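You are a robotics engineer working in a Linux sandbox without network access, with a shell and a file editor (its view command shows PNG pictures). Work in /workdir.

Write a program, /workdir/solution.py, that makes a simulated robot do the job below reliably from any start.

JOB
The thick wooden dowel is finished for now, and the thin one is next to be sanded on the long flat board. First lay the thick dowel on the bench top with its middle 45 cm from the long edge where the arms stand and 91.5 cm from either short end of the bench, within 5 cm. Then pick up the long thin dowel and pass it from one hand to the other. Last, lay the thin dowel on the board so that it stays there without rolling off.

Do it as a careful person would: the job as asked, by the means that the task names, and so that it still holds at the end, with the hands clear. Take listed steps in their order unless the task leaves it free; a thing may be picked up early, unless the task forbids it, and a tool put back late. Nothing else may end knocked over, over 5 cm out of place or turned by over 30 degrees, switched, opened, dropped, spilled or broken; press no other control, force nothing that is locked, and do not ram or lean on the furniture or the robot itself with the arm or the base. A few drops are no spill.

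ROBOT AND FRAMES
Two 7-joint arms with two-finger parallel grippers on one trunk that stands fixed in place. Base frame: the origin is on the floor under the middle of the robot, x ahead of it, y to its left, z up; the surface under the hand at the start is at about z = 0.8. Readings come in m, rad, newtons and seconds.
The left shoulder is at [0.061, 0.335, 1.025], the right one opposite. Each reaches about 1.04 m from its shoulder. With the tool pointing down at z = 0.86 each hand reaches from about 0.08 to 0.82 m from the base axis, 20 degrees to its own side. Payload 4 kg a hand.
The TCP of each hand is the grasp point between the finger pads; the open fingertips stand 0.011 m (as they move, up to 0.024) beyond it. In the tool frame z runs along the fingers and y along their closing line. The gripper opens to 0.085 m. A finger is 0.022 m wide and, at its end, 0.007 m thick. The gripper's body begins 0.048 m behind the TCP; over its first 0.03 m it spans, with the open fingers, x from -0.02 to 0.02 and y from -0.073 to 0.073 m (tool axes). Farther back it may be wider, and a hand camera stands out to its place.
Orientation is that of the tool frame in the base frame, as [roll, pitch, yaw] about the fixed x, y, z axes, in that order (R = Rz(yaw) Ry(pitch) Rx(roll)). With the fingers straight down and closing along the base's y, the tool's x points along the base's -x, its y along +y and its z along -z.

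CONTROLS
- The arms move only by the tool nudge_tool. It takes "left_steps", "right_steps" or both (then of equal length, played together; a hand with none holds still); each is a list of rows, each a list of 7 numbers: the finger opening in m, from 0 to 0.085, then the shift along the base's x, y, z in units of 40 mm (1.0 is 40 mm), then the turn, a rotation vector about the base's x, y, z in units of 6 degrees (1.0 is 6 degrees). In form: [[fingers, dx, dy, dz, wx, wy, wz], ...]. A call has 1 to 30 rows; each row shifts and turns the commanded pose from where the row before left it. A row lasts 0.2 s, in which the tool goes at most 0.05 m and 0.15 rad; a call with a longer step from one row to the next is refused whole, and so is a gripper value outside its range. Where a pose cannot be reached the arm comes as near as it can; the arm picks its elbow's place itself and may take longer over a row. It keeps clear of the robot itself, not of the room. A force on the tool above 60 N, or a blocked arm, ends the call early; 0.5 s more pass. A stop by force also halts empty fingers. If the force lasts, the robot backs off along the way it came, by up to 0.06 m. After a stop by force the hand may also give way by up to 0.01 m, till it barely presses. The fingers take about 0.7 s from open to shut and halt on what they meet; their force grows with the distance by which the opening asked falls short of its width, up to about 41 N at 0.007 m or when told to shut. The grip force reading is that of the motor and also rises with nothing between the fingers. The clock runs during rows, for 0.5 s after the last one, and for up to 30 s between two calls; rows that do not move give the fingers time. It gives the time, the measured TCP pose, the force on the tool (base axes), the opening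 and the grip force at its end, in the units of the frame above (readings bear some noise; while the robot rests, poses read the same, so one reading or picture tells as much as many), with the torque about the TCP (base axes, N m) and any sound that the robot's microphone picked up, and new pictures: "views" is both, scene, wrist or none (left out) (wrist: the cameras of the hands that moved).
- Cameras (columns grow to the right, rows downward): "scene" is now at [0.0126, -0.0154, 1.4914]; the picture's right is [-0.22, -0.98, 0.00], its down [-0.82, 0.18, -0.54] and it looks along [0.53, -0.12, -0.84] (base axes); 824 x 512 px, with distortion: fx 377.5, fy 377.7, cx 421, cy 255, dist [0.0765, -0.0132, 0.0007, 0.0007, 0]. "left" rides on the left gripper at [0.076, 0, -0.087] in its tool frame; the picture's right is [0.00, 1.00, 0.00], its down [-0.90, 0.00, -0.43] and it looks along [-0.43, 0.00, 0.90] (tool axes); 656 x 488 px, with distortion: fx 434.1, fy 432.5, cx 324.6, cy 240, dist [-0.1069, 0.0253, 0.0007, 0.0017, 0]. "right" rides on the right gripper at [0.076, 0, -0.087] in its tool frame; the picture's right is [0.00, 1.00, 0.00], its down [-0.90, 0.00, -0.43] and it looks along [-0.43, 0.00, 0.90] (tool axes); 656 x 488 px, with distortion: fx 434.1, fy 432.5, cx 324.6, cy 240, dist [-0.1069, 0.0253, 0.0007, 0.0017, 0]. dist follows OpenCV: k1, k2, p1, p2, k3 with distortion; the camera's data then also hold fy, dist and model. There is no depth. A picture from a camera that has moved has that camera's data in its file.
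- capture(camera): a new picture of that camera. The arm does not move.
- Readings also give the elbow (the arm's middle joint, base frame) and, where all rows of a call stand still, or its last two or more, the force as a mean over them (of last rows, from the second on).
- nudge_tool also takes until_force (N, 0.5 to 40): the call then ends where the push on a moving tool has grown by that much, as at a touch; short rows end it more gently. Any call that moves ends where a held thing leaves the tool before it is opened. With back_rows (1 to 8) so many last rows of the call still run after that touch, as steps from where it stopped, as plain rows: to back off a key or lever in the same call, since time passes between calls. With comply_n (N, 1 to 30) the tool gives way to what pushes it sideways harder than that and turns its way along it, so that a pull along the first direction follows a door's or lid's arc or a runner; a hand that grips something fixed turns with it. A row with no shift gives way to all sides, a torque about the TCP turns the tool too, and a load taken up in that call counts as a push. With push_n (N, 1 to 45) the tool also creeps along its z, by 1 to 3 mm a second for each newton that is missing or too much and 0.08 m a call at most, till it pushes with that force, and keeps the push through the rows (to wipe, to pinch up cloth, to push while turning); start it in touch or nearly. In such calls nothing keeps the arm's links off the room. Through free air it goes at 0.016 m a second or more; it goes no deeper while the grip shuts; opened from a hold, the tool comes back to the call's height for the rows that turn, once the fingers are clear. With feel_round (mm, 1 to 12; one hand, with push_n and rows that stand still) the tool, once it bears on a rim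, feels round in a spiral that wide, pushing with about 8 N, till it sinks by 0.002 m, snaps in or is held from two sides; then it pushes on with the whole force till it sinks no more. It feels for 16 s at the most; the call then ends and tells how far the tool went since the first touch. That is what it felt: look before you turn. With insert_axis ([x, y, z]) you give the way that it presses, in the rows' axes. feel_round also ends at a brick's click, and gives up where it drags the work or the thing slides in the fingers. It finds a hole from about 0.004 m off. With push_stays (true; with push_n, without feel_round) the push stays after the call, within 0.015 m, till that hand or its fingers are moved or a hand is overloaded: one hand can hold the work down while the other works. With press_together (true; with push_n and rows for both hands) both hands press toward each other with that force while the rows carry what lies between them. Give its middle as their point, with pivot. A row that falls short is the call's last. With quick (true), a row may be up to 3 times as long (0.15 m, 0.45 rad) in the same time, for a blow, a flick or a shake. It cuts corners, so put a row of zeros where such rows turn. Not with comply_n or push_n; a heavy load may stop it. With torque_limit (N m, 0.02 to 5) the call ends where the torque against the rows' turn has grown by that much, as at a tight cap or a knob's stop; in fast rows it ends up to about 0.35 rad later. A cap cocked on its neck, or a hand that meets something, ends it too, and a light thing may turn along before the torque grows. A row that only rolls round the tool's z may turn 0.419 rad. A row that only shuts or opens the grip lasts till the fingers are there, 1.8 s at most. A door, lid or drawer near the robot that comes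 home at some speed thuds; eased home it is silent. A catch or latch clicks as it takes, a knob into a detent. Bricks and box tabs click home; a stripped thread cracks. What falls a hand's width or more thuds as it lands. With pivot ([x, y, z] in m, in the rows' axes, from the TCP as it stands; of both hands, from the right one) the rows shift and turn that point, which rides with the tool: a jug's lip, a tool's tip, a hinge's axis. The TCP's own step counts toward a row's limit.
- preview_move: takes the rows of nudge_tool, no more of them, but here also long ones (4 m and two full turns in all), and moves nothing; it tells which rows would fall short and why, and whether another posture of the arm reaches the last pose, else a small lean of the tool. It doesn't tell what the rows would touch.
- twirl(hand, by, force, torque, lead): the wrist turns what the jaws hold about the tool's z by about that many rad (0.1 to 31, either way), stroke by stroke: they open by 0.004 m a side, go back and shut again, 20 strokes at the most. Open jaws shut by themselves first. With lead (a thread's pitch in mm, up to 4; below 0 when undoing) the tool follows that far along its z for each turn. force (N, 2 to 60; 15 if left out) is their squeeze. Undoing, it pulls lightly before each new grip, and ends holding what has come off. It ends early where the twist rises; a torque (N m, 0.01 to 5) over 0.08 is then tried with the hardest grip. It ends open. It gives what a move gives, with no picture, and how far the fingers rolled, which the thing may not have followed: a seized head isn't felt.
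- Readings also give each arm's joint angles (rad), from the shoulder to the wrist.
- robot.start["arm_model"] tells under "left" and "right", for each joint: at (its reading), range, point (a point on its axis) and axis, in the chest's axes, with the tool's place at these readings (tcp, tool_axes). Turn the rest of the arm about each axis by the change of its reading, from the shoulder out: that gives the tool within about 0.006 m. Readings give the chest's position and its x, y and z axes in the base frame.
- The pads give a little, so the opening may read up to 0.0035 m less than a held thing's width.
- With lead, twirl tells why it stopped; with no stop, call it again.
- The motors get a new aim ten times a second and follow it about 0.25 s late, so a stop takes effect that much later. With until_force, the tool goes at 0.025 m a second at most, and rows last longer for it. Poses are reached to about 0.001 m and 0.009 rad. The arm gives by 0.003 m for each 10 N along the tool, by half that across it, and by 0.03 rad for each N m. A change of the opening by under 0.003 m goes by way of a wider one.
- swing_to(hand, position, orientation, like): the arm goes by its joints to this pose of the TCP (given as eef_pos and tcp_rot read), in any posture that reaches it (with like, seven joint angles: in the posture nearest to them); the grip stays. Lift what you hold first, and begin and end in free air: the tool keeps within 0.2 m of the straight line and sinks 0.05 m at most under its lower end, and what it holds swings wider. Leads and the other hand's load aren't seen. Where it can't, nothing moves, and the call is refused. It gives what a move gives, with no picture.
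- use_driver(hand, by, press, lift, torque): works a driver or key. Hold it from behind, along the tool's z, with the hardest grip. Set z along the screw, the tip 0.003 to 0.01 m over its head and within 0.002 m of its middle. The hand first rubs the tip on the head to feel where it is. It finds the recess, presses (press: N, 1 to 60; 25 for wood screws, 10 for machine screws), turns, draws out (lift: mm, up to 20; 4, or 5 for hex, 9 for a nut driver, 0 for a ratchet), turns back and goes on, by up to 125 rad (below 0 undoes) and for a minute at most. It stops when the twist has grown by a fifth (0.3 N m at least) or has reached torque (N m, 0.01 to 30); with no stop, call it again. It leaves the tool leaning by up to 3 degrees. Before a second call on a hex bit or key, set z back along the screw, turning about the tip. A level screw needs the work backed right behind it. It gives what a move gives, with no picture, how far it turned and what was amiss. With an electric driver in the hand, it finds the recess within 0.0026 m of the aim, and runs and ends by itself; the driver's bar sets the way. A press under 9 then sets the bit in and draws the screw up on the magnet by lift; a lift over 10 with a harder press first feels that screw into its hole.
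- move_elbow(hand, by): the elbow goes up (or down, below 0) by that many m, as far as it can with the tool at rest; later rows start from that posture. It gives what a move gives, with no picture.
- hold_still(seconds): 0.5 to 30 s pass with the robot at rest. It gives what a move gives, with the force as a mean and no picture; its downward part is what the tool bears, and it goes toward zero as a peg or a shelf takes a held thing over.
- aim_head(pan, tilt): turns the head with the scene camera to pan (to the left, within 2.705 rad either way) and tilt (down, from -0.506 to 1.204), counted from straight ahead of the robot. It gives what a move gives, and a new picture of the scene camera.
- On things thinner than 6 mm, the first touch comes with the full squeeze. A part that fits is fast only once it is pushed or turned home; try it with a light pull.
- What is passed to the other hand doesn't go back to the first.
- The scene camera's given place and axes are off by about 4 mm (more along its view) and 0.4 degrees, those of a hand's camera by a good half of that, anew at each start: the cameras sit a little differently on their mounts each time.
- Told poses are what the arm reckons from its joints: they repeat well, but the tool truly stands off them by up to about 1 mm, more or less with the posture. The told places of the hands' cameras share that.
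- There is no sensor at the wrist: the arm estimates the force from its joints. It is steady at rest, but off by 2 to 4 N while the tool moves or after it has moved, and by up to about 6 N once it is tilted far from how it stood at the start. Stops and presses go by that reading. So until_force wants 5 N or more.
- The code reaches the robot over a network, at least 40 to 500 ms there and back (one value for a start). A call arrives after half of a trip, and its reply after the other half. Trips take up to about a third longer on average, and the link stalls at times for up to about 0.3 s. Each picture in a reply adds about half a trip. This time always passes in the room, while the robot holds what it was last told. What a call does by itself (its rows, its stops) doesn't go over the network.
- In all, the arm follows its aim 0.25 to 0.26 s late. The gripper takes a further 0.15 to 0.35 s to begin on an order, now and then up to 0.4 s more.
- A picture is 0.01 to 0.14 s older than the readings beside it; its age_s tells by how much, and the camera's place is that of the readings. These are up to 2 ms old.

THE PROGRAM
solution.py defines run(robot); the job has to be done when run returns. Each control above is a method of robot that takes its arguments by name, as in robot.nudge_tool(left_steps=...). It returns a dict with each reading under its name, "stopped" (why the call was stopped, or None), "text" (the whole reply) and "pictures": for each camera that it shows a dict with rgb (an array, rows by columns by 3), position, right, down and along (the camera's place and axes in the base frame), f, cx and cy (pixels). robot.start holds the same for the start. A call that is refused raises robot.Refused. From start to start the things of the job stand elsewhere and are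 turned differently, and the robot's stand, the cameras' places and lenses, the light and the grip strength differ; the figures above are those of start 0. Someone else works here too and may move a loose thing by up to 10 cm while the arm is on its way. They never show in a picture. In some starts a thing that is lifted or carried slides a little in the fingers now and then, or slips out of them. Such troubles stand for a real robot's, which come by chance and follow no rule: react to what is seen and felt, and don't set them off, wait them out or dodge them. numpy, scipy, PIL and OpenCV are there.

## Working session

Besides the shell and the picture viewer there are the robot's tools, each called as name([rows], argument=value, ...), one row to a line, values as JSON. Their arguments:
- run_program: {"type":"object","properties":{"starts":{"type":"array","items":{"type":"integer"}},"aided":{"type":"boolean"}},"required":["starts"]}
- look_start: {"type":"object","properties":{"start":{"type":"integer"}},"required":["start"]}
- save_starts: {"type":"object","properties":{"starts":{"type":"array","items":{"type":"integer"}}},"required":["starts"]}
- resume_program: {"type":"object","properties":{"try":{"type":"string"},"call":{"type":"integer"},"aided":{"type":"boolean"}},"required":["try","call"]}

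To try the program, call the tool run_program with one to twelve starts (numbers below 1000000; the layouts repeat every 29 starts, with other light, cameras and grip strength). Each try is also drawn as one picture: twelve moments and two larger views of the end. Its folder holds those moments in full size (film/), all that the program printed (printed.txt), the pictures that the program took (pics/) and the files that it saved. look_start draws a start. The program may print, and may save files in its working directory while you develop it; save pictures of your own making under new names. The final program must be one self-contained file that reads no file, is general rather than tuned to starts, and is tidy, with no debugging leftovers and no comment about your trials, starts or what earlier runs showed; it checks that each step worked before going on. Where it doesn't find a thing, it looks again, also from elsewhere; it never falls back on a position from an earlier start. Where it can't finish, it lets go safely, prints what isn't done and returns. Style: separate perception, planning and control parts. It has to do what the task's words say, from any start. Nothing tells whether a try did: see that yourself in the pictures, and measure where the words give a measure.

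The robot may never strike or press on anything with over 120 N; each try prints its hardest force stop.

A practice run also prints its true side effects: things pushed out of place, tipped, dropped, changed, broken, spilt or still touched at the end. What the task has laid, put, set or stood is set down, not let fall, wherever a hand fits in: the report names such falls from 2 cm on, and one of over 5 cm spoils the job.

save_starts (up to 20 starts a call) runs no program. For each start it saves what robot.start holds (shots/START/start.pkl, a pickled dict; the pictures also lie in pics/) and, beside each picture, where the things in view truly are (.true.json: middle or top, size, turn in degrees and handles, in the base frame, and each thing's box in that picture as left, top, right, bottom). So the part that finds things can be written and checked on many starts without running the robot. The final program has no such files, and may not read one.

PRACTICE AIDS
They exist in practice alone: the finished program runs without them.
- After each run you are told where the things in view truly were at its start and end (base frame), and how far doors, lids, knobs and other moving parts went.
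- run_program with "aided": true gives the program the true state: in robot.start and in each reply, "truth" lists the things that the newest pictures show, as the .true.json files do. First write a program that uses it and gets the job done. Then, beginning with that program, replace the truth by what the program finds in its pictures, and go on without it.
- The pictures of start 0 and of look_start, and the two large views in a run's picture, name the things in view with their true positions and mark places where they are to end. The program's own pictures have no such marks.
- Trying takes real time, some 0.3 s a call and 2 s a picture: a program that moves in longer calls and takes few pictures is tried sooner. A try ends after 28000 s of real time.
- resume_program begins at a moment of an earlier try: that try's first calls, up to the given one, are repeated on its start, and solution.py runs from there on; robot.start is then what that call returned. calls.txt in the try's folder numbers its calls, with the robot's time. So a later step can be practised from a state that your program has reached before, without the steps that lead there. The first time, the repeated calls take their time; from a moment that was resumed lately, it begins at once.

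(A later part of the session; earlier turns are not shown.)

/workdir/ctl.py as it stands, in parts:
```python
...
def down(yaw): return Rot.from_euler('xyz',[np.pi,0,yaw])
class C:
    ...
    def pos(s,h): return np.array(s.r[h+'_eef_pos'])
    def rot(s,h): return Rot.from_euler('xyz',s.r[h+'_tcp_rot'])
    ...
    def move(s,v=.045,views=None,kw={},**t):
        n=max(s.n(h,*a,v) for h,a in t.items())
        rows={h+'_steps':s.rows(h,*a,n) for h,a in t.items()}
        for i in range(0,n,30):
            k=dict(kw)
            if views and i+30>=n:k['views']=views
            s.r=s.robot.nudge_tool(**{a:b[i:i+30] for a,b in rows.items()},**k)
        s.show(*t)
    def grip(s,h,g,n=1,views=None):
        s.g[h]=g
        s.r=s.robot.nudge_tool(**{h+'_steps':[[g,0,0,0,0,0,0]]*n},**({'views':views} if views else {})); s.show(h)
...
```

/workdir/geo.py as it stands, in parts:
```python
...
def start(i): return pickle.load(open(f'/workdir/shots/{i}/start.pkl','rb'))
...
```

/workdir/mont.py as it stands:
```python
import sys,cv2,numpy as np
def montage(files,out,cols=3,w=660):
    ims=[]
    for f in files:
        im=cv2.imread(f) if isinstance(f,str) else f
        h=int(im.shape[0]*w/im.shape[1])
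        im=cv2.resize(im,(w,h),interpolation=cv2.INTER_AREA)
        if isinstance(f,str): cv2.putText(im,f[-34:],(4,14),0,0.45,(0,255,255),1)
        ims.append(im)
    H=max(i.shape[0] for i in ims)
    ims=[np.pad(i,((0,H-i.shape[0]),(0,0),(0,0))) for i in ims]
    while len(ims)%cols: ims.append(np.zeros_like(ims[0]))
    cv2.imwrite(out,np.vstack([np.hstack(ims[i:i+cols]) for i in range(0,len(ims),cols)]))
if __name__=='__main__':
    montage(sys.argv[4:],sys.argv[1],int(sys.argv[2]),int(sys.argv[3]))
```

```bash
cd /workdir; ls runs runs/003_start0 runs/003_start0/pics; cat runs/003_start0/printed.txt | cut -c1-330 | head -110
```

```text
runs:
003_start0

runs/003_start0:
calls.txt
film
film.png
pics
printed.txt
solution.py

runs/003_start0/pics:
000_left.json
000_left.png
000_right.json
000_right.png
000_scene.json
000_scene.png
001_scene.json
001_scene.png
002_scene.json
002_scene.png
003_scene.json
003_scene.png
004_left.json
004_left.png
007_left.json
007_left.png
007_right.json
007_right.png
007_scene.json
007_scene.png
008_left.json
008_left.png
008_right.json
008_right.png
008_scene.json
008_scene.png
014_left.json
014_left.png
014_right.json
014_right.png
014_scene.json
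014_scene.png
time: 5.7
left_eef_pos: [0.4332, 0.1539, 1.0741]
left_tcp_rot: [3.142, -0.002, -3.14]
left_contact_force: [-0.7, -0.4, 0.1]
left_moment: [0.12, -0.09, -0.01]
left_width: 0.0852
left_gripper_force: 0.2
left_joint angles: [0.143, 0.272, -0.396, 1.471, 0.105, 1.419, 2.599]
left_elbow: [0.1708, 0.32, 1.4309]
right_eef_pos: [0.4635, -0.2843, 1.0266]
right_tcp_rot: [-3.141, 0.003, -3.14]
right_contact_force: [-0.5, 0.4, 0.0]
right_moment: [-0.24, -0.11, -0.03]
right_width: 0.0852
right_gripper_force: 0.1
right_joint angles: [-0.73, 0.674, -1.477, 1.6, 0.675, 1.487, 2.358]
right_elbow: [0.2441, -0.5099, 1.358]
chest position: [0.0, 0.0001, 1.0245]
chest axes: [[1.0, 0.0, 0.0], [0.0, 1.0, 0.0], [0.0, 0.0, 1.0]]
head pan, tilt: [0.0, 0.949]
dict_keys(['stopped', 'text', 'taken', 'truth', 'pictures'])
16.8 left [0.4499, 0.25, 1.0497] [3.14, 0.002, 1.572] F [-0.9, -1.8, 0.5] M [0.31, -0.17, -0.06] w 0.0852 0.0 q [0.452, 0.22, 0.321, 1.604, -0.073, 1.326, -1.693] None
16.8 right [0.4504, -0.2502, 1.0503] [-3.14, 0.005, -1.573] F [-1.0, -1.2, -0.4] M [0.22, -0.29, 0.02] w 0.0852 0.1 q [-0.086, 0.243, -0.36, 1.583, 0.082, 1.328, -1.855] None
time: 16.8
left_eef_pos: [0.4499, 0.25, 1.0497]
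left_tcp_rot: [3.14, 0.002, 1.572]
left_contact_force: [-0.9, -1.8, 0.5]
left_moment: [0.31, -0.17, -0.06]
left_width: 0.0852
left_gripper_force: 0.0
left_joint angles: [0.452, 0.22, 0.321, 1.604, -0.073, 1.326, -1.693]
left_elbow: [0.147, 0.294, 1.4348]
right_eef_pos: [0.4504, -0.2502, 1.0503]
right_tcp_rot: [-3.14, 0.005, -1.573]
right_contact_force: [-1.0, -1.2, -0.4]
right_moment: [0.22, -0.29, 0.02]
right_width: 0.0852
right_gripper_force: 0.1
right_joint angles: [-0.086, 0.243, -0.36, 1.583, 0.082, 1.328, -1.855]
right_elbow: [0.1581, -0.3441, 1.4339]
left joints allow a turn about the tool's z of: [4.887, -1.396]
right joints allow a turn about the tool's z of: [1.222, -5.934]
chest position: [0.0, 0.0001, 1.0245]
chest axes: [[1.0, 0.0, 0.0], [0.0, 1.0, 0.0], [0.0, 0.0, 1.0]]
head pan, tilt: [0.0, 0.949]
19.5 left [0.4504, 0.0798, 0.9299] [-3.14, -0.003, 1.572] F [-0.5, -0.6, 0.7] M [0.24, 0.01, 0.04] w 0.0852 0.1 q [0.745, 0.48, 0.26, 1.63, -0.134, 1.051, -2.019] None
19.5 right [0.4488, -0.0797, 0.9297] [3.14, -0.004, -1.571] F [0.1, -0.8, -0.2] M [0.08, -0.03, 0.06] w 0.0852 0.1 q [0.305, 0.513, -0.398, 1.616, 0.222, 1.061, -2.339] None
0.02 every row is in reach
0.04 every row is in reach
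0.06 every row is in reach
0.08 left hand would fall short: row 1 (row 1: the arm would meet the other arm; short by 0.029 m and 0.0 rad; no clear posture reaches the last pose from here; it does with the tool turned by [0.0, 0.262, 0.0] rad about the base axes)
0.1 left hand would fall short: row 1 (row 1: the arm would meet the other arm; short by 0.049 m and 0.0 rad; no clear posture reaches the last pose from here; it does with the tool turned by [0.0, 0.262, 0.0] rad about the base axes)
23.9 left [0.6497, 0.1999, 0.8701] [-3.14, -0.002, 1.572] F [-0.8, -0.7, 0.7] M [0.0, -0.05, 0.05] w 0.0852 0.1 q [0.337, 0.852, 0.258, 1.134, -0.208, 1.182, -1.656] None
23.9 right [0.6502, -0.2001, 0.8706] [3.138, -0.002, -1.571] F [-1.1, -0.5, -0.6] M [0.04, -0.23, 0.1] w 0.0852 0.0 q [0.054, 0.881, -0.354, 1.114, 0.293, 1.197, -1.967] None
26.1 left [0.6496, 0.1997, 0.8706] [3.141, -0.002, 1.572] F [-0.4, -0.4, 0.5] M [-0.02, 0.09, 0.05] w 0.0604 0.0 q [0.337, 0.85, 0.258, 1.136, -0.208, 1.18, -1.658] None
27.3 left [0.6497, 0.1998, 0.8347] [-3.14, -0.002, 1.572] F [-1.1, -1.6, 2.0] M [0.3, -0.13, 0.0] w 0.0604 0.0 q [0.337, 0.892, 0.253, 1.176, -0.218, 1.101, -1.649] None
31.1 left [0.6501, 0.2001, 0.8185] [-3.14, -0.002, 1.572] F [0.2, -1.4, 2.3] M [0.21, 0.13, 0.14] w 0.0604 0.0 q [0.335, 0.911, 0.25, 1.189, -0.223, 1.068, -1.644] stopped in row 15 (left hand): the force on the tool changed by as much as was asked; the commanded pose now lies on the row's line, as far along as the tool got
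['time: 31.1', 'left_eef_pos: [0.6501, 0.2001, 0.8185]']
32.3 left [0.6486, 0.1996, 0.8497] [3.141, -0.002, 1.572] F [-0.5, -1.2, 0.4] M [0.24, -0.09, -0.09] w 0.0604 0.0 q [0.34, 0.871, 0.258, 1.168, -0.216, 1.129, -1.651] None
34.0 right [0.6504, -0.2003, 0.8705] [3.14, 0.005, -1.571] F [0.0, 0.3, -0.4] M [-0.13, -0.03, 0.1] w 0.06 0.0 q [0.047, 0.88, -0.358, 1.117, 0.288, 1.192, -1.962] None
35.2 right [0.6506, -0.2004, 0.8351] [3.14, 0.005, -1.571] F [-1.1, 0.1, 0.9] M [-0.07, -0.24, 0.03] w 0.0604 0.1 q [0.052, 0.92, -0.34, 1.155, 0.293, 1.114, -1.967] None
39.0 right [0.65, -0.2003, 0.8195] [3.14, 0.005, -1.571] F [-0.3, 0.1, 1.5] M [-0.06, 0.03, -0.05] w 0.06 0.1 q [0.056, 0.935, -0.33, 1.175, 0.295, 1.077, -1.97] stopped in row 15 (right hand): the force on the tool changed by as much as was asked; the commanded pose now lies on the row's line, as far along as the tool got
['time: 39.0', 'left_eef_pos: [0.6486, 0.1997, 0.8494]']
40.1 right [0.6509, -0.2006, 0.8497] [3.14, 0.007, -1.571] F [-1.1, 0.2, -1.9] M [-0.12, -0.12, 0.0] w 0.06 0.0 q [0.058, 0.901, -0.332, 1.141, 0.278, 1.143, -1.957] None
41.9 left [0.6486, 0.1997, 0.8494] [3.141, -0.002, 1.572] F [-0.1, -0.8, 1.1] M [0.19, 0.01, -0.11] w 0.0324 0.1 q [0.339, 0.871, 0.258, 1.166, -0.216, 1.131, -1.651] None
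43.1 left [0.6487, 0.1997, 0.8348] [-3.14, -0.002, 1.572] F [-0.3, -1.4, 1.9] M [0.23, -0.01, 0.03] w 0.0324 0.0 q [0.339, 0.888, 0.255, 1.182, -0.22, 1.1, -1.648] None
46.2 left [0.6491, 0.2001, 0.8232] [-3.14, -0.002, 1.572] F [-1.1, -1.1, 2.3] M [0.2, -0.08, 0.09] w 0.0324 0.3 q [0.337, 0.904, 0.253, 1.19, -0.225, 1.075, -1.644] stopped in row 11 (left hand): the force on the tool changed by as much as was asked; the commanded pose now lies on the row's line, as far along as the tool got
['time: 46.2', 'left_eef_pos: [0.6491, 0.2001, 0.8232]']
47.4 left [0.6485, 0.1994, 0.8498] [3.141, -0.002, 1.572] F [-0.3, -0.4, 0.1] M [0.17, -0.01, -0.02] w 0.0324 0.2 q [0.342, 0.869, 0.26, 1.169, -0.218, 1.129, -1.649] None
49.1 right [0.651, -0.2007, 0.8497] [3.14, 0.005, -1.571] F [-1.0, -0.3, -1.4] M [0.04, -0.12, -0.01] w 0.0324 0.1 q [0.058, 0.901, -0.332, 1.14, 0.278, 1.143, -1.957] None
50.3 right [0.6511, -0.2006, 0.8348] [3.14, 0.005, -1.571] F [-1.2, -1.8, 1.5] M [0.16, -0.22, 0.09] w 0.0324 0.0 q [0.059, 0.918, -0.325, 1.154, 0.279, 1.112, -1.958] None
53.3 right [0.6513, -0.2, 0.8238] [3.14, 0.005, -1.571] F [-2.2, -1.5, 0.4] M [0.14, -0.4, 0.05] w 0.032 0.1 q [0.063, 0.932, -0.318, 1.162, 0.279, 1.089, -1.96] stopped in row 11 (right hand): the force on the tool changed by as much as was asked; the commanded pose now lies on the row's line, as far along as the tool got
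['time: 53.3', 'left_eef_pos: [0.6481, 0.199, 0.8499]']
54.5 right [0.6508, -0.2006, 0.8505] [3.141, 0.005, -1.571] F [-0.6, -0.3, -2.7] M [-0.03, -0.25, 0.14] w 0.0324 0.2 q [0.063, 0.897, -0.319, 1.141, 0.265, 1.141, -1.95] None
56.7 left [0.6481, 0.1989, 0.8499] [3.141, -0.002, 1.572] F [-1.3, -0.5, 1.0] M [0.08, -0.17, 0.03] w 0.0164 0.1 q [0.342, 0.869, 0.26, 1.169, -0.218, 1.129, -1.651] None
57.9 left [0.6476, 0.1993, 0.8343] [-3.14, -0.002, 1.572] F [-0.4, -1.1, 0.6] M [0.25, -0.08, 0.18] w 0.0164 0.2 q [0.342, 0.888, 0.257, 1.185, -0.222, 1.098, -1.648] None
60.9 left [0.6481, 0.1992, 0.824] [-3.14, -0.002, 1.572] F [-0.8, -0.9, 2.4] M [0.23, -0.01, -0.02] w 0.0164 0.4 q [0.34, 0.902, 0.255, 1.192, -0.225, 1.075, -1.644] stopped in row 11 (left hand): the force on the tool changed by as much as was asked; the commanded pose now lies on the row's line, as far along as the tool got
['time: 60.9', 'left_eef_pos: [0.6481, 0.1992, 0.824]']
62.1 left [0.6482, 0.1988, 0.85] [3.14, -0.002, 1.573] F [1.3, -0.7, -0.2] M [0.12, 0.37, 0.0] w 0.0164 0.0 q [0.344, 0.869, 0.262, 1.169, -0.22, 1.127, -1.649] None
63.9 right [0.6505, -0.2007, 0.8499] [3.14, 0.005, -1.571] F [-1.6, -0.4, -1.2] M [0.01, -0.29, 0.02] w 0.0164 0.0 q [0.063, 0.899, -0.318, 1.141, 0.265, 1.141, -1.95] None
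65.0 right [0.6506, -0.2005, 0.835] [3.138, 0.005, -1.571] F [-0.2, 0.0, 0.6] M [-0.06, -0.04, 0.03] w 0.0164 0.1 q [0.065, 0.916, -0.311, 1.155, 0.267, 1.11, -1.951] None
68.0 right [0.6509, -0.2006, 0.8249] [3.14, 0.005, -1.571] F [-1.9, -0.7, 0.6] M [-0.05, -0.18, 0.11] w 0.016 0.2 q [0.068, 0.927, -0.305, 1.164, 0.267, 1.087, -1.953] stopped in row 11 (right hand): the force on the tool changed by as much as was asked; the commanded pose now lies on the row's line, as far along as the tool got
['time: 68.0', 'left_eef_pos: [0.6481, 0.1988, 0.8499]']
69.2 right [0.6501, -0.2004, 0.8506] [3.14, 0.007, -1.571] F [-0.8, -1.3, -1.2] M [0.03, -0.22, 0.06] w 0.0164 0.0 q [0.068, 0.894, -0.305, 1.145, 0.255, 1.138, -1.944] None
71.2 left [0.6481, 0.1988, 0.8499] [-3.141, -0.002, 1.573] F [-1.4, -0.2, -0.1] M [0.04, -0.08, 0.01] w 0.0 29.3 q [0.344, 0.871, 0.262, 1.168, -0.22, 1.131, -1.649] None
72.3 left [0.6481, 0.1992, 0.8342] [-3.14, -0.002, 1.572] F [-1.4, -1.6, 2.4] M [0.27, -0.2, 0.11] w 0.0 29.6 q [0.342, 0.888, 0.26, 1.183, -0.223, 1.098, -1.646] None
75.4 left [0.6484, 0.1991, 0.8238] [-3.14, -0.002, 1.572] F [-0.3, -0.2, 1.5] M [0.15, -0.01, 0.05] w 0.0 29.4 q [0.342, 0.902, 0.258, 1.192, -0.229, 1.075, -1.642] stopped in row 11 (left hand): the force on the tool changed by as much as was asked; the commanded pose now lies on the row's line, as far along as the tool got
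['time: 75.4', 'left_eef_pos: [0.6484, 0.1991, 0.8238]']
76.5 left [0.6479, 0.1986, 0.85] [3.141, -0.002, 1.572] F [-1.0, -0.7, 0.5] M [0.19, -0.14, 0.01] w 0.0 29.7 q [0.346, 0.869, 0.265, 1.169, -0.222, 1.129, -1.649] None
78.4 right [0.6502, -0.2006, 0.8501] [3.14, 0.005, -1.571] F [-0.8, -0.6, -0.4] M [0.11, -0.02, 0.06] w 0.0 30.8 q [0.068, 0.895, -0.305, 1.143, 0.255, 1.138, -1.944] None
79.5 right [0.65, -0.2007, 0.8349] [3.14, 0.005, -1.571] F [-0.3, 0.1, 1.0] M [-0.09, -0.12, 0.07] w 0.0 30.7 q [0.072, 0.913, -0.298, 1.159, 0.257, 1.107, -1.946] None
82.5 right [0.6496, -0.2007, 0.8245] [3.14, 0.005, -1.571] F [-0.4, -0.8, 1.9] M [-0.04, -0.07, 0.02] w 0.0 31.0 q [0.073, 0.923, -0.291, 1.171, 0.257, 1.082, -1.946] stopped in row 11 (right hand): the force on the tool changed by as much as was asked; the commanded pose now lies on the row's line, as far along as the tool got
['time: 82.5', 'left_eef_pos: [0.6478, 0.1987, 0.8498]']
83.7 right [0.6503, -0.2005, 0.8495] [3.14, 0.005, -1.571] F [-0.7, -0.7, -0.8] M [0.06, -0.14, -0.08] w 0.0 30.7 q [0.075, 0.894, -0.293, 1.143, 0.244, 1.136, -1.937] None
85.7 left [0.6479, 0.1986, 0.8498] [3.141, -0.002, 1.572] F [-0.5, -1.6, 0.7] M [0.38, -0.03, 0.09] w 0.0852 0.1 q [0.344, 0.869, 0.264, 1.169, -0.222, 1.129, -1.649] None
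87.4 right [0.6505, -0.2006, 0.8495] [3.14, 0.005, -1.571] F [-1.2, -1.2, -1.1] M [0.18, -0.14, -0.07] w 0.0848 0.1 q [0.075, 0.895, -0.293, 1.143, 0.244, 1.138, -1.936] None
left 0.216 0.128 0.87 every row is in reach
right 0.216 0.128 0.87 every row is in reach
left 0.216 0.028 0.87 every row is in reach
right 0.216 0.028 0.87 every row is in reach
left 0.16 0 0.87 every row is in reach
right 0.16 0 0.87 every row is in reach
left 0.16 -0.1 0.87 every row is in reach
right 0.16 -0.1 0.87 every row is in reach
left 0.72 0 0.83 left hand would fall short: row 2 (row 2: joint 4 at its end (1 is at the shoulder); short by 0.012 m and 0.0 rad; no clear posture reaches the last pose from here; it does with the tool turned by [0.0, -0.262, 0.0] rad about the base axes)
right 0.72 0 0.83 right hand would fall short: row 2 (row 2: joint 4 at its end (1 is at the shoulder); short by 0.012 m and 0.0 rad; no clear posture reaches the last pose from here; it does with the tool turned by [0.0, -0.262, 0.0] rad about the base axes)
left 0.7 -0.1 0.83 left hand would fall short: row 2 (row 2: joint 4 at its end (1 is at the shoulder); short by 0.065 m and 0.0 rad; no clear posture reaches the last pose from here; it does with the tool turned by [0.0, -0.524, 0.0] rad about the base axes)
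right 0.7 -0.1 0.83 every row is in reach
left 0.5 -0.3 0.83 left hand would fall short: row 2 (row 2: joint 4 at its end (1 is at the shoulder); short by 0.069 m and 0.0 rad; no clear posture reaches the last pose from here; it does with the tool turned by [-0.367, -0.367, 0.0] rad about the base axes)
right 0.5 -0.3 0.83 every row is in reach
```

View /workdir/runs/003_start0/film.png

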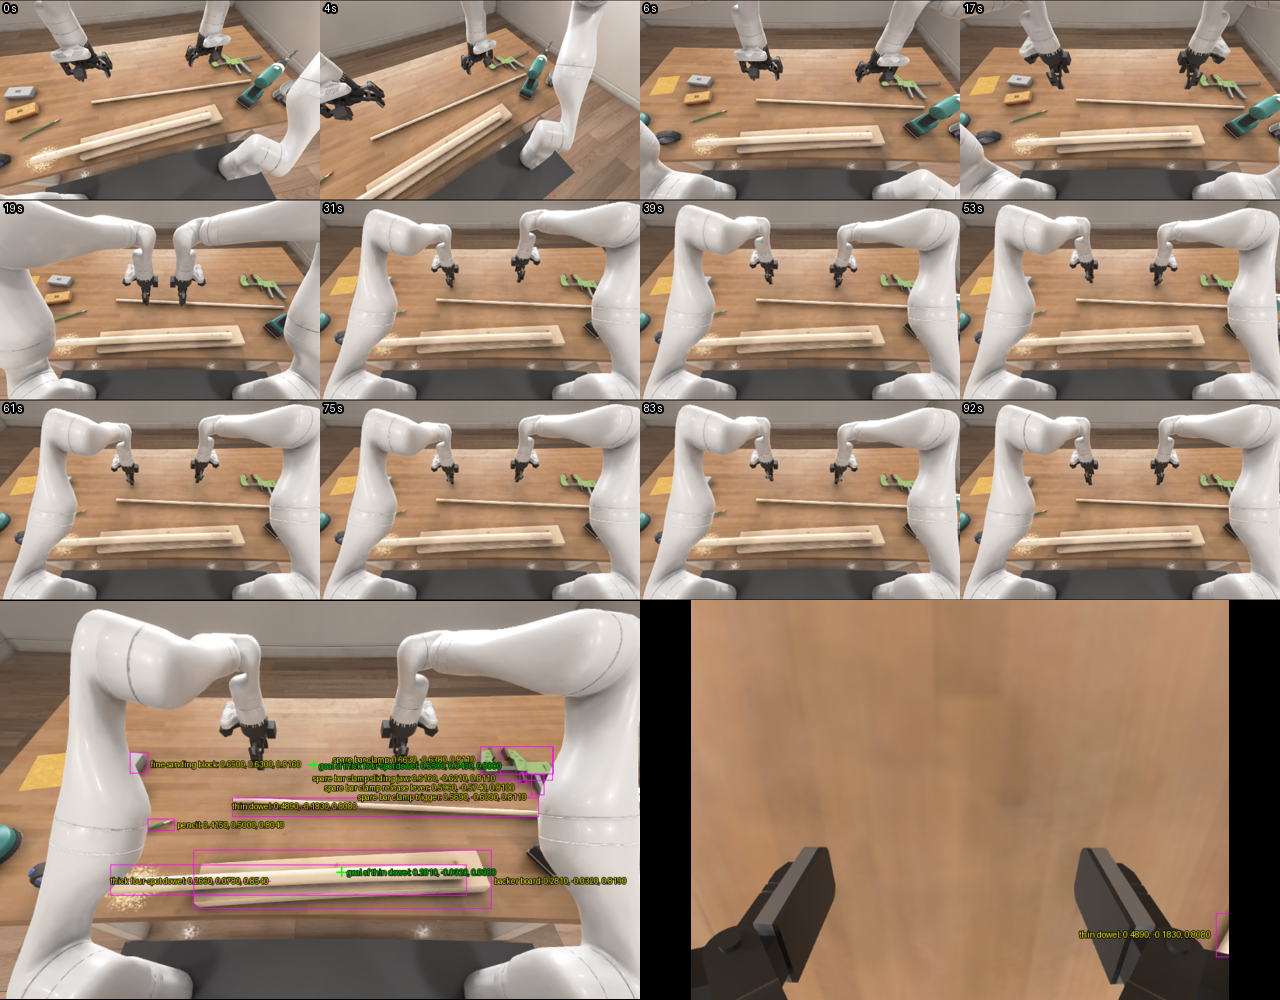

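```bash
cd /workdir; python3 mont.py v/m1.png 3 660 runs/003_start0/pics/{001_scene,002_scene,003_scene,007_scene,007_left,007_right,008_scene,008_left,014_scene}.png; cat runs/003_start0/calls.txt | head -20; cat runs/003_start0/pics/001_scene.json
```

```text
1 1.7 s aim_head
2 3.9 s aim_head
3 5.7 s aim_head
4 6.1 s capture
5 13.1 s nudge_tool
6 16.8 s nudge_tool
7 19.5 s nudge_tool
8 20.2 s preview_move
9 20.5 s preview_move
10 20.8 s preview_move
11 21.1 s preview_move
12 21.4 s preview_move
13 23.9 s nudge_tool
14 26.1 s nudge_tool
15 27.3 s nudge_tool
16 31.1 s nudge_tool
17 32.3 s nudge_tool
18 34.0 s nudge_tool
19 35.2 s nudge_tool
20 39.0 s nudge_tool
{"position": [0.0067, 0.0384, 1.4952], "right": [0.5222, -0.8528, 0.0], "down": [-0.6932, -0.4245, -0.5824], "along": [0.4967, 0.3042, -0.8129], "f": 377.5, "cx": 421.0, "cy": 255.0, "fy": 377.7, "dist": [0.0765, -0.0132, 0.0007, 0.0007, 0], "model": "radial", "age_s": 0.103}
```

View /workdir/v/m1.png

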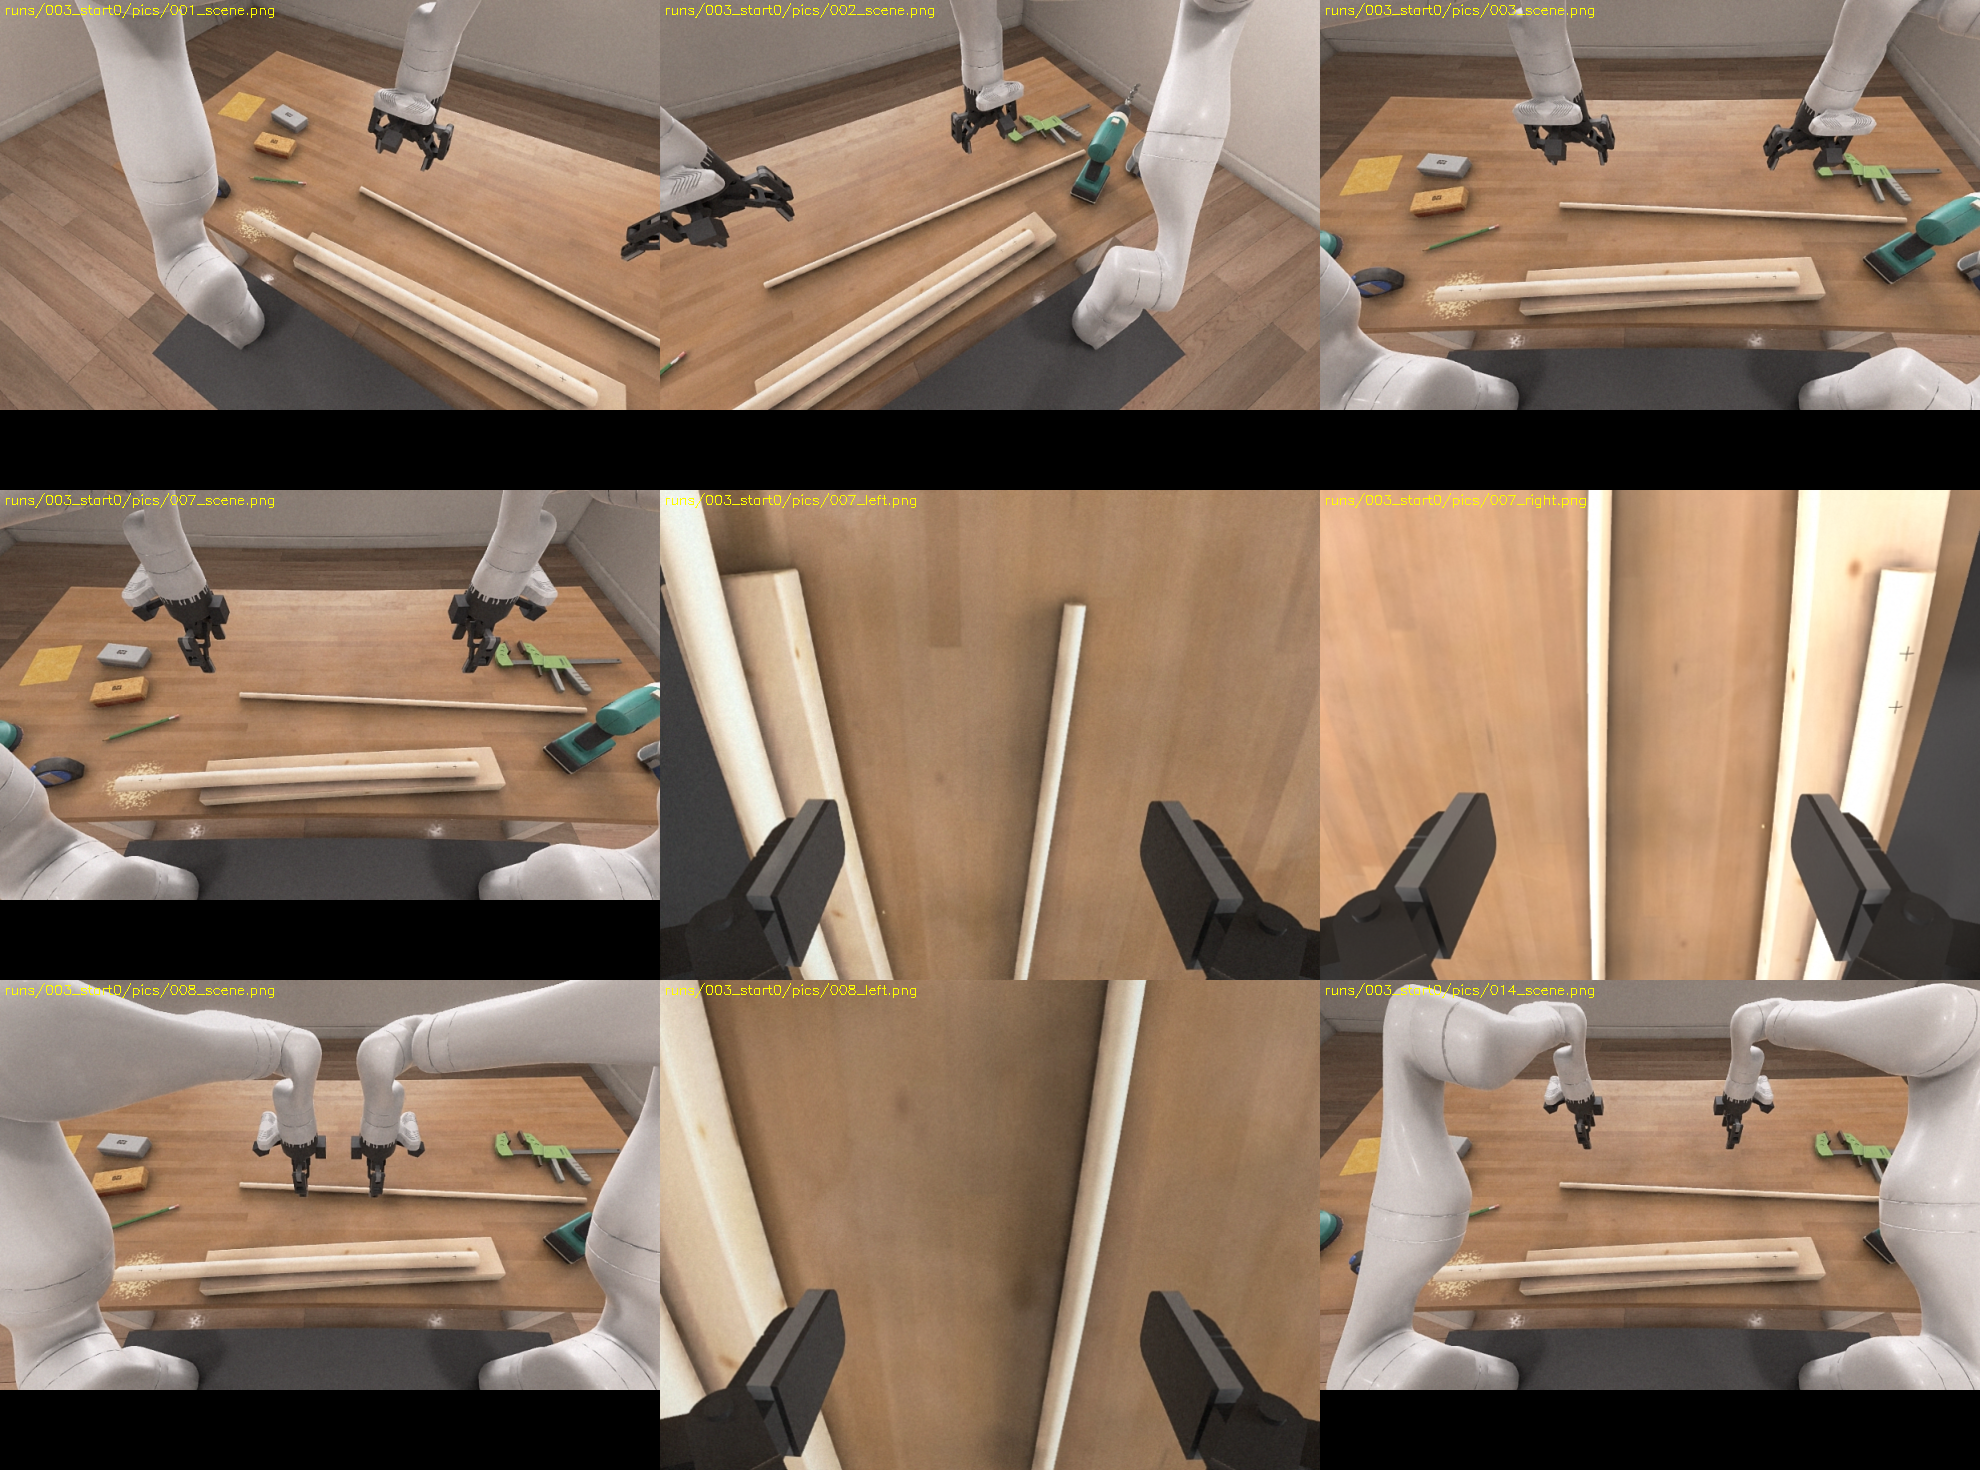

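```bash
cd /workdir; cat > logwrap.py <<'E'
import json as _json
class _Log:
    def __init__(s,robot):
        s._r=robot; s.start=robot.start; s.Refused=robot.Refused; s.n=0; s.tag=''
        s.f=open('log.jsonl','w'); s.put('start',{},robot.start)
    def put(s,name,kw,r):
        d={k:v for k,v in r.items() if k not in('pictures',)}
        d['cams']=list(r.get('pictures',{}) or {}); d['n']=s.n; d['call']=name; d['tag']=s.tag
        s.f.write(_json.dumps(d,default=lambda o:o.tolist())+'\n'); s.f.flush()
    def __getattr__(s,name):
        def call(**kw):
            r=getattr(s._r,name)(**kw); s.n+=1; s.put(name,kw,r); return r
        return call
E
cat > aided.py <<'E'
def thing(c,name):
    for t in c.r['truth']:
        if t['name']==name: c.T[name]=t
    t=c.T[name]
    yaw=np.radians(t['yaw']%180)
    return np.array(t.get('centre',t.get('top'))),yaw,t.get('tilt')
def ax(y): return np.array([np.cos(y),np.sin(y),0])
def ori(h,yaw): return down(yaw if h=='left' else yaw-np.pi)
def rep(c,h,name,tag):
    p,y,t=thing(c,name)
    print('   >>',tag,name,p,round(np.degrees(y)),t,'in hand',c.rot(h).inv().apply(p-c.pos(h)).round(4),'w',c.r[h+'_width'],c.r['stopped'], [l for l in c.r['text'].split('\n') if 'sound' in l or 'heard' in l])
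def pick(c,h,name,off,z,op):
    for k in range(4):
        p,y,_=thing(c,name); z=p[2]+(0.0115 if 'thick' in name else .0177)
        g=p+off*ax(y)
        c.g[h]=op
        c.robot.tag='hover '+name
        c.move(**{h:([g[0],g[1],z+.11],ori(h,y))},views='both'); rep(c,h,name,'hover')
        p,y,_=thing(c,name); g=p+off*ax(y)
        if np.linalg.norm(g[:2]-c.pos(h)[:2])>.01: continue
        c.robot.tag='down '+name
        c.move(v=.015,**{h:([g[0],g[1],z],ori(h,y))},views='both'); rep(c,h,name,'down')
        p,y,_=thing(c,name); g=p+off*ax(y)
        if np.linalg.norm(g[:2]-c.pos(h)[:2])>.01:
            c.move(**{h:(c.pos(h)+[0,0,.1],c.rot(h))},views='scene'); continue
        c.grip(h,0,2); rep(c,h,name,'closed')
        c.robot.tag='lift '+name
        c.move(v=.012,**{h:(c.pos(h)+[0,0,.04 if 'thick' in name else .07],c.rot(h))},views='both'); rep(c,h,name,'lifted')
        if c.r[h+'_width']>.008: return True
def lay(c,h,name,goal,yaw,z,d):
    p,y,_=thing(c,name)
    off=(c.pos(h)-p)@ax(y); g=goal+off*ax(yaw)
    c.robot.tag='carry '+name
    c.move(v=.025,**{h:([g[0],g[1],c.pos(h)[2]],ori(h,yaw))},views='both'); rep(c,h,name,'carried')
    if c.r[h+'_width']<.008: return False
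    c.robot.tag='low '+name
    c.move(v=.015,**{h:([g[0],g[1],z+.012],ori(h,yaw))},views='both'); rep(c,h,name,'low')
    if c.r[h+'_width']<.008: return False
    c.move(v=.002,kw={'until_force':6},**{h:([g[0],g[1],z-.008],c.rot(h))}); rep(c,h,name,'touch')
    c.grip(h,d+.006,4); rep(c,h,name,'loose')
    c.grip(h,d+.025,3); rep(c,h,name,'open')
    c.robot.tag='laid '+name
    c.move(v=.015,**{h:(c.pos(h)+[0,0,.11],c.rot(h))},views='both'); rep(c,h,name,'up')
    return True
def run(robot):
    robot=_Log(robot)
    c=C(robot); c.T={t['name']:t for t in robot.start['truth']}
    K='thick four-spot dowel';N='thin dowel'
    HL=([.42,.27,1.15],down(np.pi/2));HR=([.42,-.27,1.15],down(-np.pi/2))
    robot.tag='survey'
    c.move(left=(HL[0],1.5*np.pi),right=(HR[0],-1.5*np.pi),views='wrist')
    for pan in (0.4,-0.4,0):
        c.r=robot.aim_head(pan=pan,tilt=0.98)
    b=thing(c,'bench top')[0]; goal=b+[.16,0,0]
    for k in range(3):
        if pick(c,'left',K,0,0,.085) and lay(c,'left',K,goal,np.pi/2,.8275,.032): break
        c.grip('left',.085); c.move(left=HL,views='both')
    robot.tag='survey2'
    c.move(left=HL,views='both'); robot.capture(camera='right')
    for k in range(3):
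        if pick(c,'right',N,-.06,0,.06):
            p,y,_=thing(c,N)
            m=np.array([b[0]-.01,0.0,c.pos('right')[2]])
            robot.tag='meet'
            c.g['left']=.06
            c.move(v=.025,right=(m-[0,.06,0],down(-np.pi/2)),left=(m+[0,.07,.08],down(np.pi/2)),views='both'); rep(c,'right',N,'meet')
            if c.r['right_width']>.008:
                p,y,_=thing(c,N)
                robot.tag='take'
                c.move(v=.015,left=([p[0],m[1]+.065,p[2]+.016],down(np.pi/2)),views='both'); rep(c,'right',N,'take')
                c.grip('left',0,2); rep(c,'left',N,'both')
                if c.r['left_width']>.008: break
        c.grip('left',.085);c.grip('right',.085); c.move(left=HL,right=HR,views='both')
    c.grip('right',.06,2); rep(c,'left',N,'given')
    robot.tag='given'
    c.move(v=.02,right=(c.pos('right')+[0,-.03,.08],c.rot('right')))
    c.move(right=HR,views='both'); robot.capture(camera='left'); rep(c,'left',N,'alone')
    for k in range(3):
        p,y,_=thing(c,'backer board top')
        if c.r['left_width']>.008 and lay(c,'left',N,p+.03*ax(y),y,.838+.0245,.016): break
        c.grip('left',.085); c.move(left=HL,views='both')
        pick(c,'left',N,.03,0,.06)
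    robot.tag='final'
    c.move(left=HL,views='both'); robot.capture(camera='right');rep(c,'left',N,'end');rep(c,'left',K,'end')
    c.r=robot.hold_still(seconds=5);rep(c,'left',N,'end');rep(c,'left',K,'end')
E
cat ctl.py logwrap.py aided.py > solution.py
```

```text
(no output)
```

run_program(starts=[0,3], aided=true)

```text
start 0: the program ran to its end; ended at 100 s after 37 calls; force stops 0; side effects: none; picture: runs/004_start0/film.png
truly, at the start (base frame, m): thick four-spot dowel middle [0.266, 0.078, 0.854], turned 92.0 degrees; bench top top [0.49, 0.045, 0.8], turned 90.0 degrees; thin dowel middle [0.489, -0.183, 0.808], turned -93.0 degrees; backer board top top [0.281, -0.032, 0.838], turned 93.0 degrees; cordless drill middle [0.349, -0.558, 0.936], turned -62.0 degrees; drill speed switch middle [0.357, -0.572, 1.028], slid to 0.0 (shut 0.0, open 0.014); backer board middle [0.281, -0.032, 0.819], turned 93.0 degrees; battery pack middle [0.348, -0.556, 0.823], turned -62.0 degrees; spare bar clamp release lever middle [0.596, -0.574, 0.81], turned to -0.0 degrees (shut 0.0, open 22.0); drill chuck middle [0.406, -0.665, 0.996], turned to 0.0 degrees (shut 0.0, open 360.0); spare bar clamp middle [0.663, -0.638, 0.811], turned -80.0 degrees; spare bar clamp trigger middle [0.569, -0.609, 0.811], turned to -0.0 degrees (shut 0.0, open 24.0); spare bar clamp sliding jaw middle [0.616, -0.621, 0.811], slid to 0.035 (shut 0.0, open 0.155); pencil middle [0.415, 0.5, 0.804], turned 114.0 degrees
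truly, at the end (base frame, m): thick four-spot dowel middle [0.651, 0.044, 0.816], turned 90.0 degrees; bench top top [0.49, 0.045, 0.8], turned 90.0 degrees; thin dowel middle [0.28, -0.001, 0.846], turned -87.0 degrees; backer board top top [0.281, -0.032, 0.838], turned 93.0 degrees; drill speed switch middle [0.357, -0.572, 1.028], slid to 0.0 (shut 0.0, open 0.014); cordless drill middle [0.349, -0.558, 0.936], turned -62.0 degrees; pencil middle [0.415, 0.5, 0.804], turned 114.0 degrees; drill chuck middle [0.406, -0.665, 0.996], turned to 0.0 degrees (shut 0.0, open 360.0); backer board middle [0.281, -0.032, 0.819], turned 93.0 degrees; battery pack middle [0.348, -0.556, 0.823], turned -62.0 degrees
truly, parts that move: drill speed switch slides from 0 (shut) to 14 (open) mm: 0 at the start, 0 to 0 on the way, 0 at the end; spare bar clamp release lever turns from 0 (shut) to 22 (open) degrees: -0 at the start, -0 to -0 on the way, -0 at the end; drill chuck turns from 0 (shut) to 360 (open) degrees: 0 at the start, 0 to 0 on the way, 0 at the end; spare bar clamp trigger turns from 0 (shut) to 24 (open) degrees: -0 at the start, -0 to -0 on the way, -0 at the end; spare bar clamp sliding jaw slides from 0 (shut) to 155 (open) mm: 35 at the start, 35 to 35 on the way, 35 at the end
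948] [-3.14, 0.0, 1.619] F [1.1, -0.9, 0.4] M [0.22, 0.32, 0.05] w 0.0156 40.7 q [0.803, 0.3, -0.103, 2.061, 0.04, 0.784, -2.552] None
   >> carried thin dowel [ 0.279 -0.002  0.878] 93 0 in hand [-0.0648 -0.0003  0.0168] w 0.0156 None []
80.1 left [0.2762, 0.0631, 0.8734] [-3.138, -0.004, 1.628] F [-1.3, -1.2, 1.9] M [0.25, -0.15, 0.07] w 0.0156 40.6 q [0.812, 0.344, -0.094, 2.091, 0.047, 0.712, -2.566] None
   >> low thin dowel [ 0.28  -0.002  0.856] 93 0 in hand [-0.0653  0.0001  0.0171] w 0.0156 None []
83.2 left [0.2763, 0.0635, 0.8629] [-3.14, -0.002, 1.628] F [-1.2, -1.3, 2.3] M [0.15, -0.09, 0.03] w 0.0156 40.9 q [0.815, 0.365, -0.091, 2.107, 0.051, 0.675, -2.567] stopped in row 10 (left hand): the force on the tool changed by as much as was asked; the commanded pose now lies on the row's line, as far along as the tool got
   >> touch thin dowel [ 0.28  -0.001  0.846] 93 0 in hand [-0.0646  0.      0.0168] w 0.0156 stopped in row 10 (left hand): the force on the tool changed by as much as was asked; the commanded pose now lies on the row's line, as far along as the tool got []
85.4 left [0.2763, 0.0635, 0.863] [-3.138, 0.007, 1.629] F [0.3, -0.9, 1.2] M [0.25, 0.14, 0.12] w 0.0224 0.0 q [0.806, 0.361, -0.094, 2.114, 0.044, 0.665, -2.557] None
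   >> loose thin dowel [ 0.28  -0.001  0.846] 93 0 in hand [-0.0645  0.      0.0175] w 0.0224 None []
87.2 left [0.2763, 0.0635, 0.8629] [-3.138, 0.007, 1.629] F [0.4, -0.7, 0.8] M [0.24, 0.16, 0.08] w 0.0416 0.1 q [0.806, 0.361, -0.094, 2.114, 0.044, 0.665, -2.557] None
   >> open thin dowel [ 0.28  -0.001  0.846] 93 0 in hand [-0.0645  0.      0.0174] w 0.0416 None []
90.0 left [0.2753, 0.0633, 0.9731] [-3.14, 0.007, 1.63] F [-0.3, 0.3, 0.0] M [0.01, -0.13, -0.14] w 0.0416 0.1 q [0.798, 0.169, -0.098, 1.927, 0.012, 1.042, -2.529] None
   >> up thin dowel [ 0.28  -0.001  0.846] 93 0 in hand [-0.0636  0.0011  0.1275] w 0.0416 None []
93.1 left [0.4215, 0.2699, 1.1503] [-3.138, 0.002, 1.569] F [-0.8, -1.2, 0.0] M [0.25, -0.13, -0.02] w 0.0416 0.1 q [0.335, 0.124, 0.209, 1.393, -0.03, 1.63, -1.698] None
   >> end thin dowel [ 0.28  -0.001  0.846] 93 0 in hand [-0.2705 -0.1399  0.3053] w 0.0416 None []
   >> end thick four-spot dowel [0.651 0.044 0.816] 90 0 in hand [-0.2248  0.2311  0.3339] w 0.0416 None []
   >> end thin dowel [ 0.28  -0.001  0.846] 93 0 in hand [-0.2713 -0.1389  0.3045] w 0.0416 None []
   >> end thick four-spot dowel [0.651 0.044 0.816] 90 0 in hand [-0.2256  0.2321  0.3332] w 0.0416 None []

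start 3: the program ran to its end; ended at 95 s after 37 calls; force stops 0; side effects: none; picture: runs/004_start3/film.png
truly, at the start (base frame, m): thick four-spot dowel middle [0.216, 0.128, 0.854], turned 92.0 degrees; bench top top [0.44, 0.095, 0.8], turned 90.0 degrees; thin dowel middle [0.45, -0.005, 0.808], turned 85.0 degrees; backer board top top [0.231, 0.018, 0.838], turned 93.0 degrees; backer board middle [0.231, 0.018, 0.819], turned 93.0 degrees; pencil middle [0.365, 0.55, 0.804], turned 114.0 degrees; cordless drill middle [0.299, -0.508, 0.936], turned -62.0 degrees; drill speed switch middle [0.307, -0.522, 1.028], slid to 0.0 (shut 0.0, open 0.014); coarse sanding block middle [0.47, 0.64, 0.816], turned 102.0 degrees
truly, at the end (base frame, m): thick four-spot dowel middle [0.6, 0.094, 0.816], turned 90.0 degrees; bench top top [0.44, 0.095, 0.8], turned 90.0 degrees; thin dowel middle [0.23, 0.048, 0.846], turned 93.0 degrees; backer board top top [0.231, 0.018, 0.838], turned 93.0 degrees; drill speed switch middle [0.307, -0.522, 1.028], slid to 0.0 (shut 0.0, open 0.014); cordless drill middle [0.299, -0.508, 0.936], turned -62.0 degrees; drill chuck middle [0.356, -0.615, 0.996], turned to 0.0 degrees (shut 0.0, open 360.0); battery pack middle [0.298, -0.506, 0.823], turned -62.0 degrees; spare bar clamp release lever middle [0.546, -0.524, 0.81], turned to -0.0 degrees (shut 0.0, open 22.0); pencil middle [0.365, 0.55, 0.804], turned 114.0 degrees; spare bar clamp middle [0.613, -0.588, 0.811], turned -80.0 degrees
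truly, parts that move: drill speed switch slides from 0 (shut) to 14 (open) mm: 0 at the start, 0 to 0 on the way, 0 at the end; drill chuck turns from 0 (shut) to 360 (open) degrees: 0 at the start, 0 to 0 on the way, 0 at the end; spare bar clamp release lever turns from 0 (shut) to 22 (open) degrees: -0 at the start, -0 to -0 on the way, -0 at the end
74.9 left [0.2259, 0.1126, 0.8935] [3.14, -0.004, 1.621] F [1.5, 0.7, 1.0] M [0.09, 0.1, -0.01] w 0.0156 44.0 q [0.264, 0.241, -0.764, 2.244, 0.251, 0.742, -2.822] None
   >> carried thin dowel [0.229 0.048 0.877] 93 0 in hand [-0.0647 -0.0002  0.0162] w 0.0156 None []
76.2 left [0.226, 0.1118, 0.8743] [-3.14, 0.002, 1.623] F [0.2, 1.2, 0.7] M [-0.08, -0.08, 0.05] w 0.0156 44.1 q [0.309, 0.288, -0.724, 2.278, 0.305, 0.667, -2.88] None
   >> low thin dowel [0.229 0.048 0.858] 93 1 in hand [-0.0638 -0.0003  0.0164] w 0.0156 None []
79.2 left [0.2267, 0.1133, 0.8629] [-3.141, -0.004, 1.623] F [0.8, -1.3, 2.1] M [0.28, -0.01, 0.11] w 0.0156 44.0 q [0.459, 0.29, -0.545, 2.299, 0.262, 0.613, -2.826] stopped in row 11 (left hand): the force on the tool changed by as much as was asked; the commanded pose now lies on the row's line, as far along as the tool got
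   >> touch thin dowel [0.23  0.049 0.846] 93 0 in hand [-0.0645 -0.      0.0166] w 0.0156 stopped in row 11 (left hand): the force on the tool changed by as much as was asked; the commanded pose now lies on the row's line, as far along as the tool got []
80.9 left [0.2265, 0.1129, 0.863] [-3.14, 0.005, 1.63] F [-0.4, -0.3, 0.2] M [0.03, -0.26, 0.0] w 0.0224 0.0 q [0.452, 0.286, -0.546, 2.304, 0.255, 0.602, -2.822] None
   >> loose thin dowel [0.23  0.048 0.846] 93 0 in hand [-0.0649 -0.0003  0.0173] w 0.0224 None []
82.6 left [0.2265, 0.1129, 0.863] [-3.14, 0.005, 1.63] F [-0.2, -0.3, -0.1] M [0.06, -0.25, -0.06] w 0.0416 0.1 q [0.452, 0.286, -0.546, 2.304, 0.255, 0.602, -2.822] None
   >> open thin dowel [0.23  0.048 0.846] 93 0 in hand [-0.0649 -0.0003  0.0173] w 0.0416 None []
85.3 left [0.2256, 0.113, 0.9729] [-3.14, 0.005, 1.63] F [-0.1, 0.3, 0.1] M [0.0, -0.09, -0.26] w 0.0416 0.0 q [0.328, 0.028, -0.588, 2.094, 0.012, 1.021, -2.553] None
   >> up thin dowel [0.23  0.048 0.846] 93 0 in hand [-0.0645  0.0007  0.1272] w 0.0416 None []
88.3 left [0.4209, 0.2698, 1.1491] [3.138, 0.0, 1.571] F [0.6, 0.9, 0.3] M [-0.19, -0.17, -0.12] w 0.0416 0.1 q [-0.021, 0.129, -0.216, 1.393, 0.028, 1.62, -1.763] None
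   >> end thin dowel [0.23  0.048 0.846] 93 0 in hand [-0.2218 -0.192   0.3024] w 0.0416 None []
   >> end thick four-spot dowel [0.6   0.094 0.816] 90 0 in hand [-0.1758  0.1779  0.3337] w 0.0416 None []
   >> end thin dowel [0.23  0.048 0.846] 93 0 in hand [-0.2215 -0.1917  0.3025] w 0.0416 None []
   >> end thick four-spot dowel [0.6   0.094 0.816] 90 0 in hand [-0.1755  0.1782  0.3338] w 0.0416 None []
```

```bash
cd /workdir; cat >> solution.py <<'E'

import builtins as _b
_out=open('trace.txt','w')
def print(*a): _b.print(*a,file=_out,flush=True)
E
```

```text
(no output)
```

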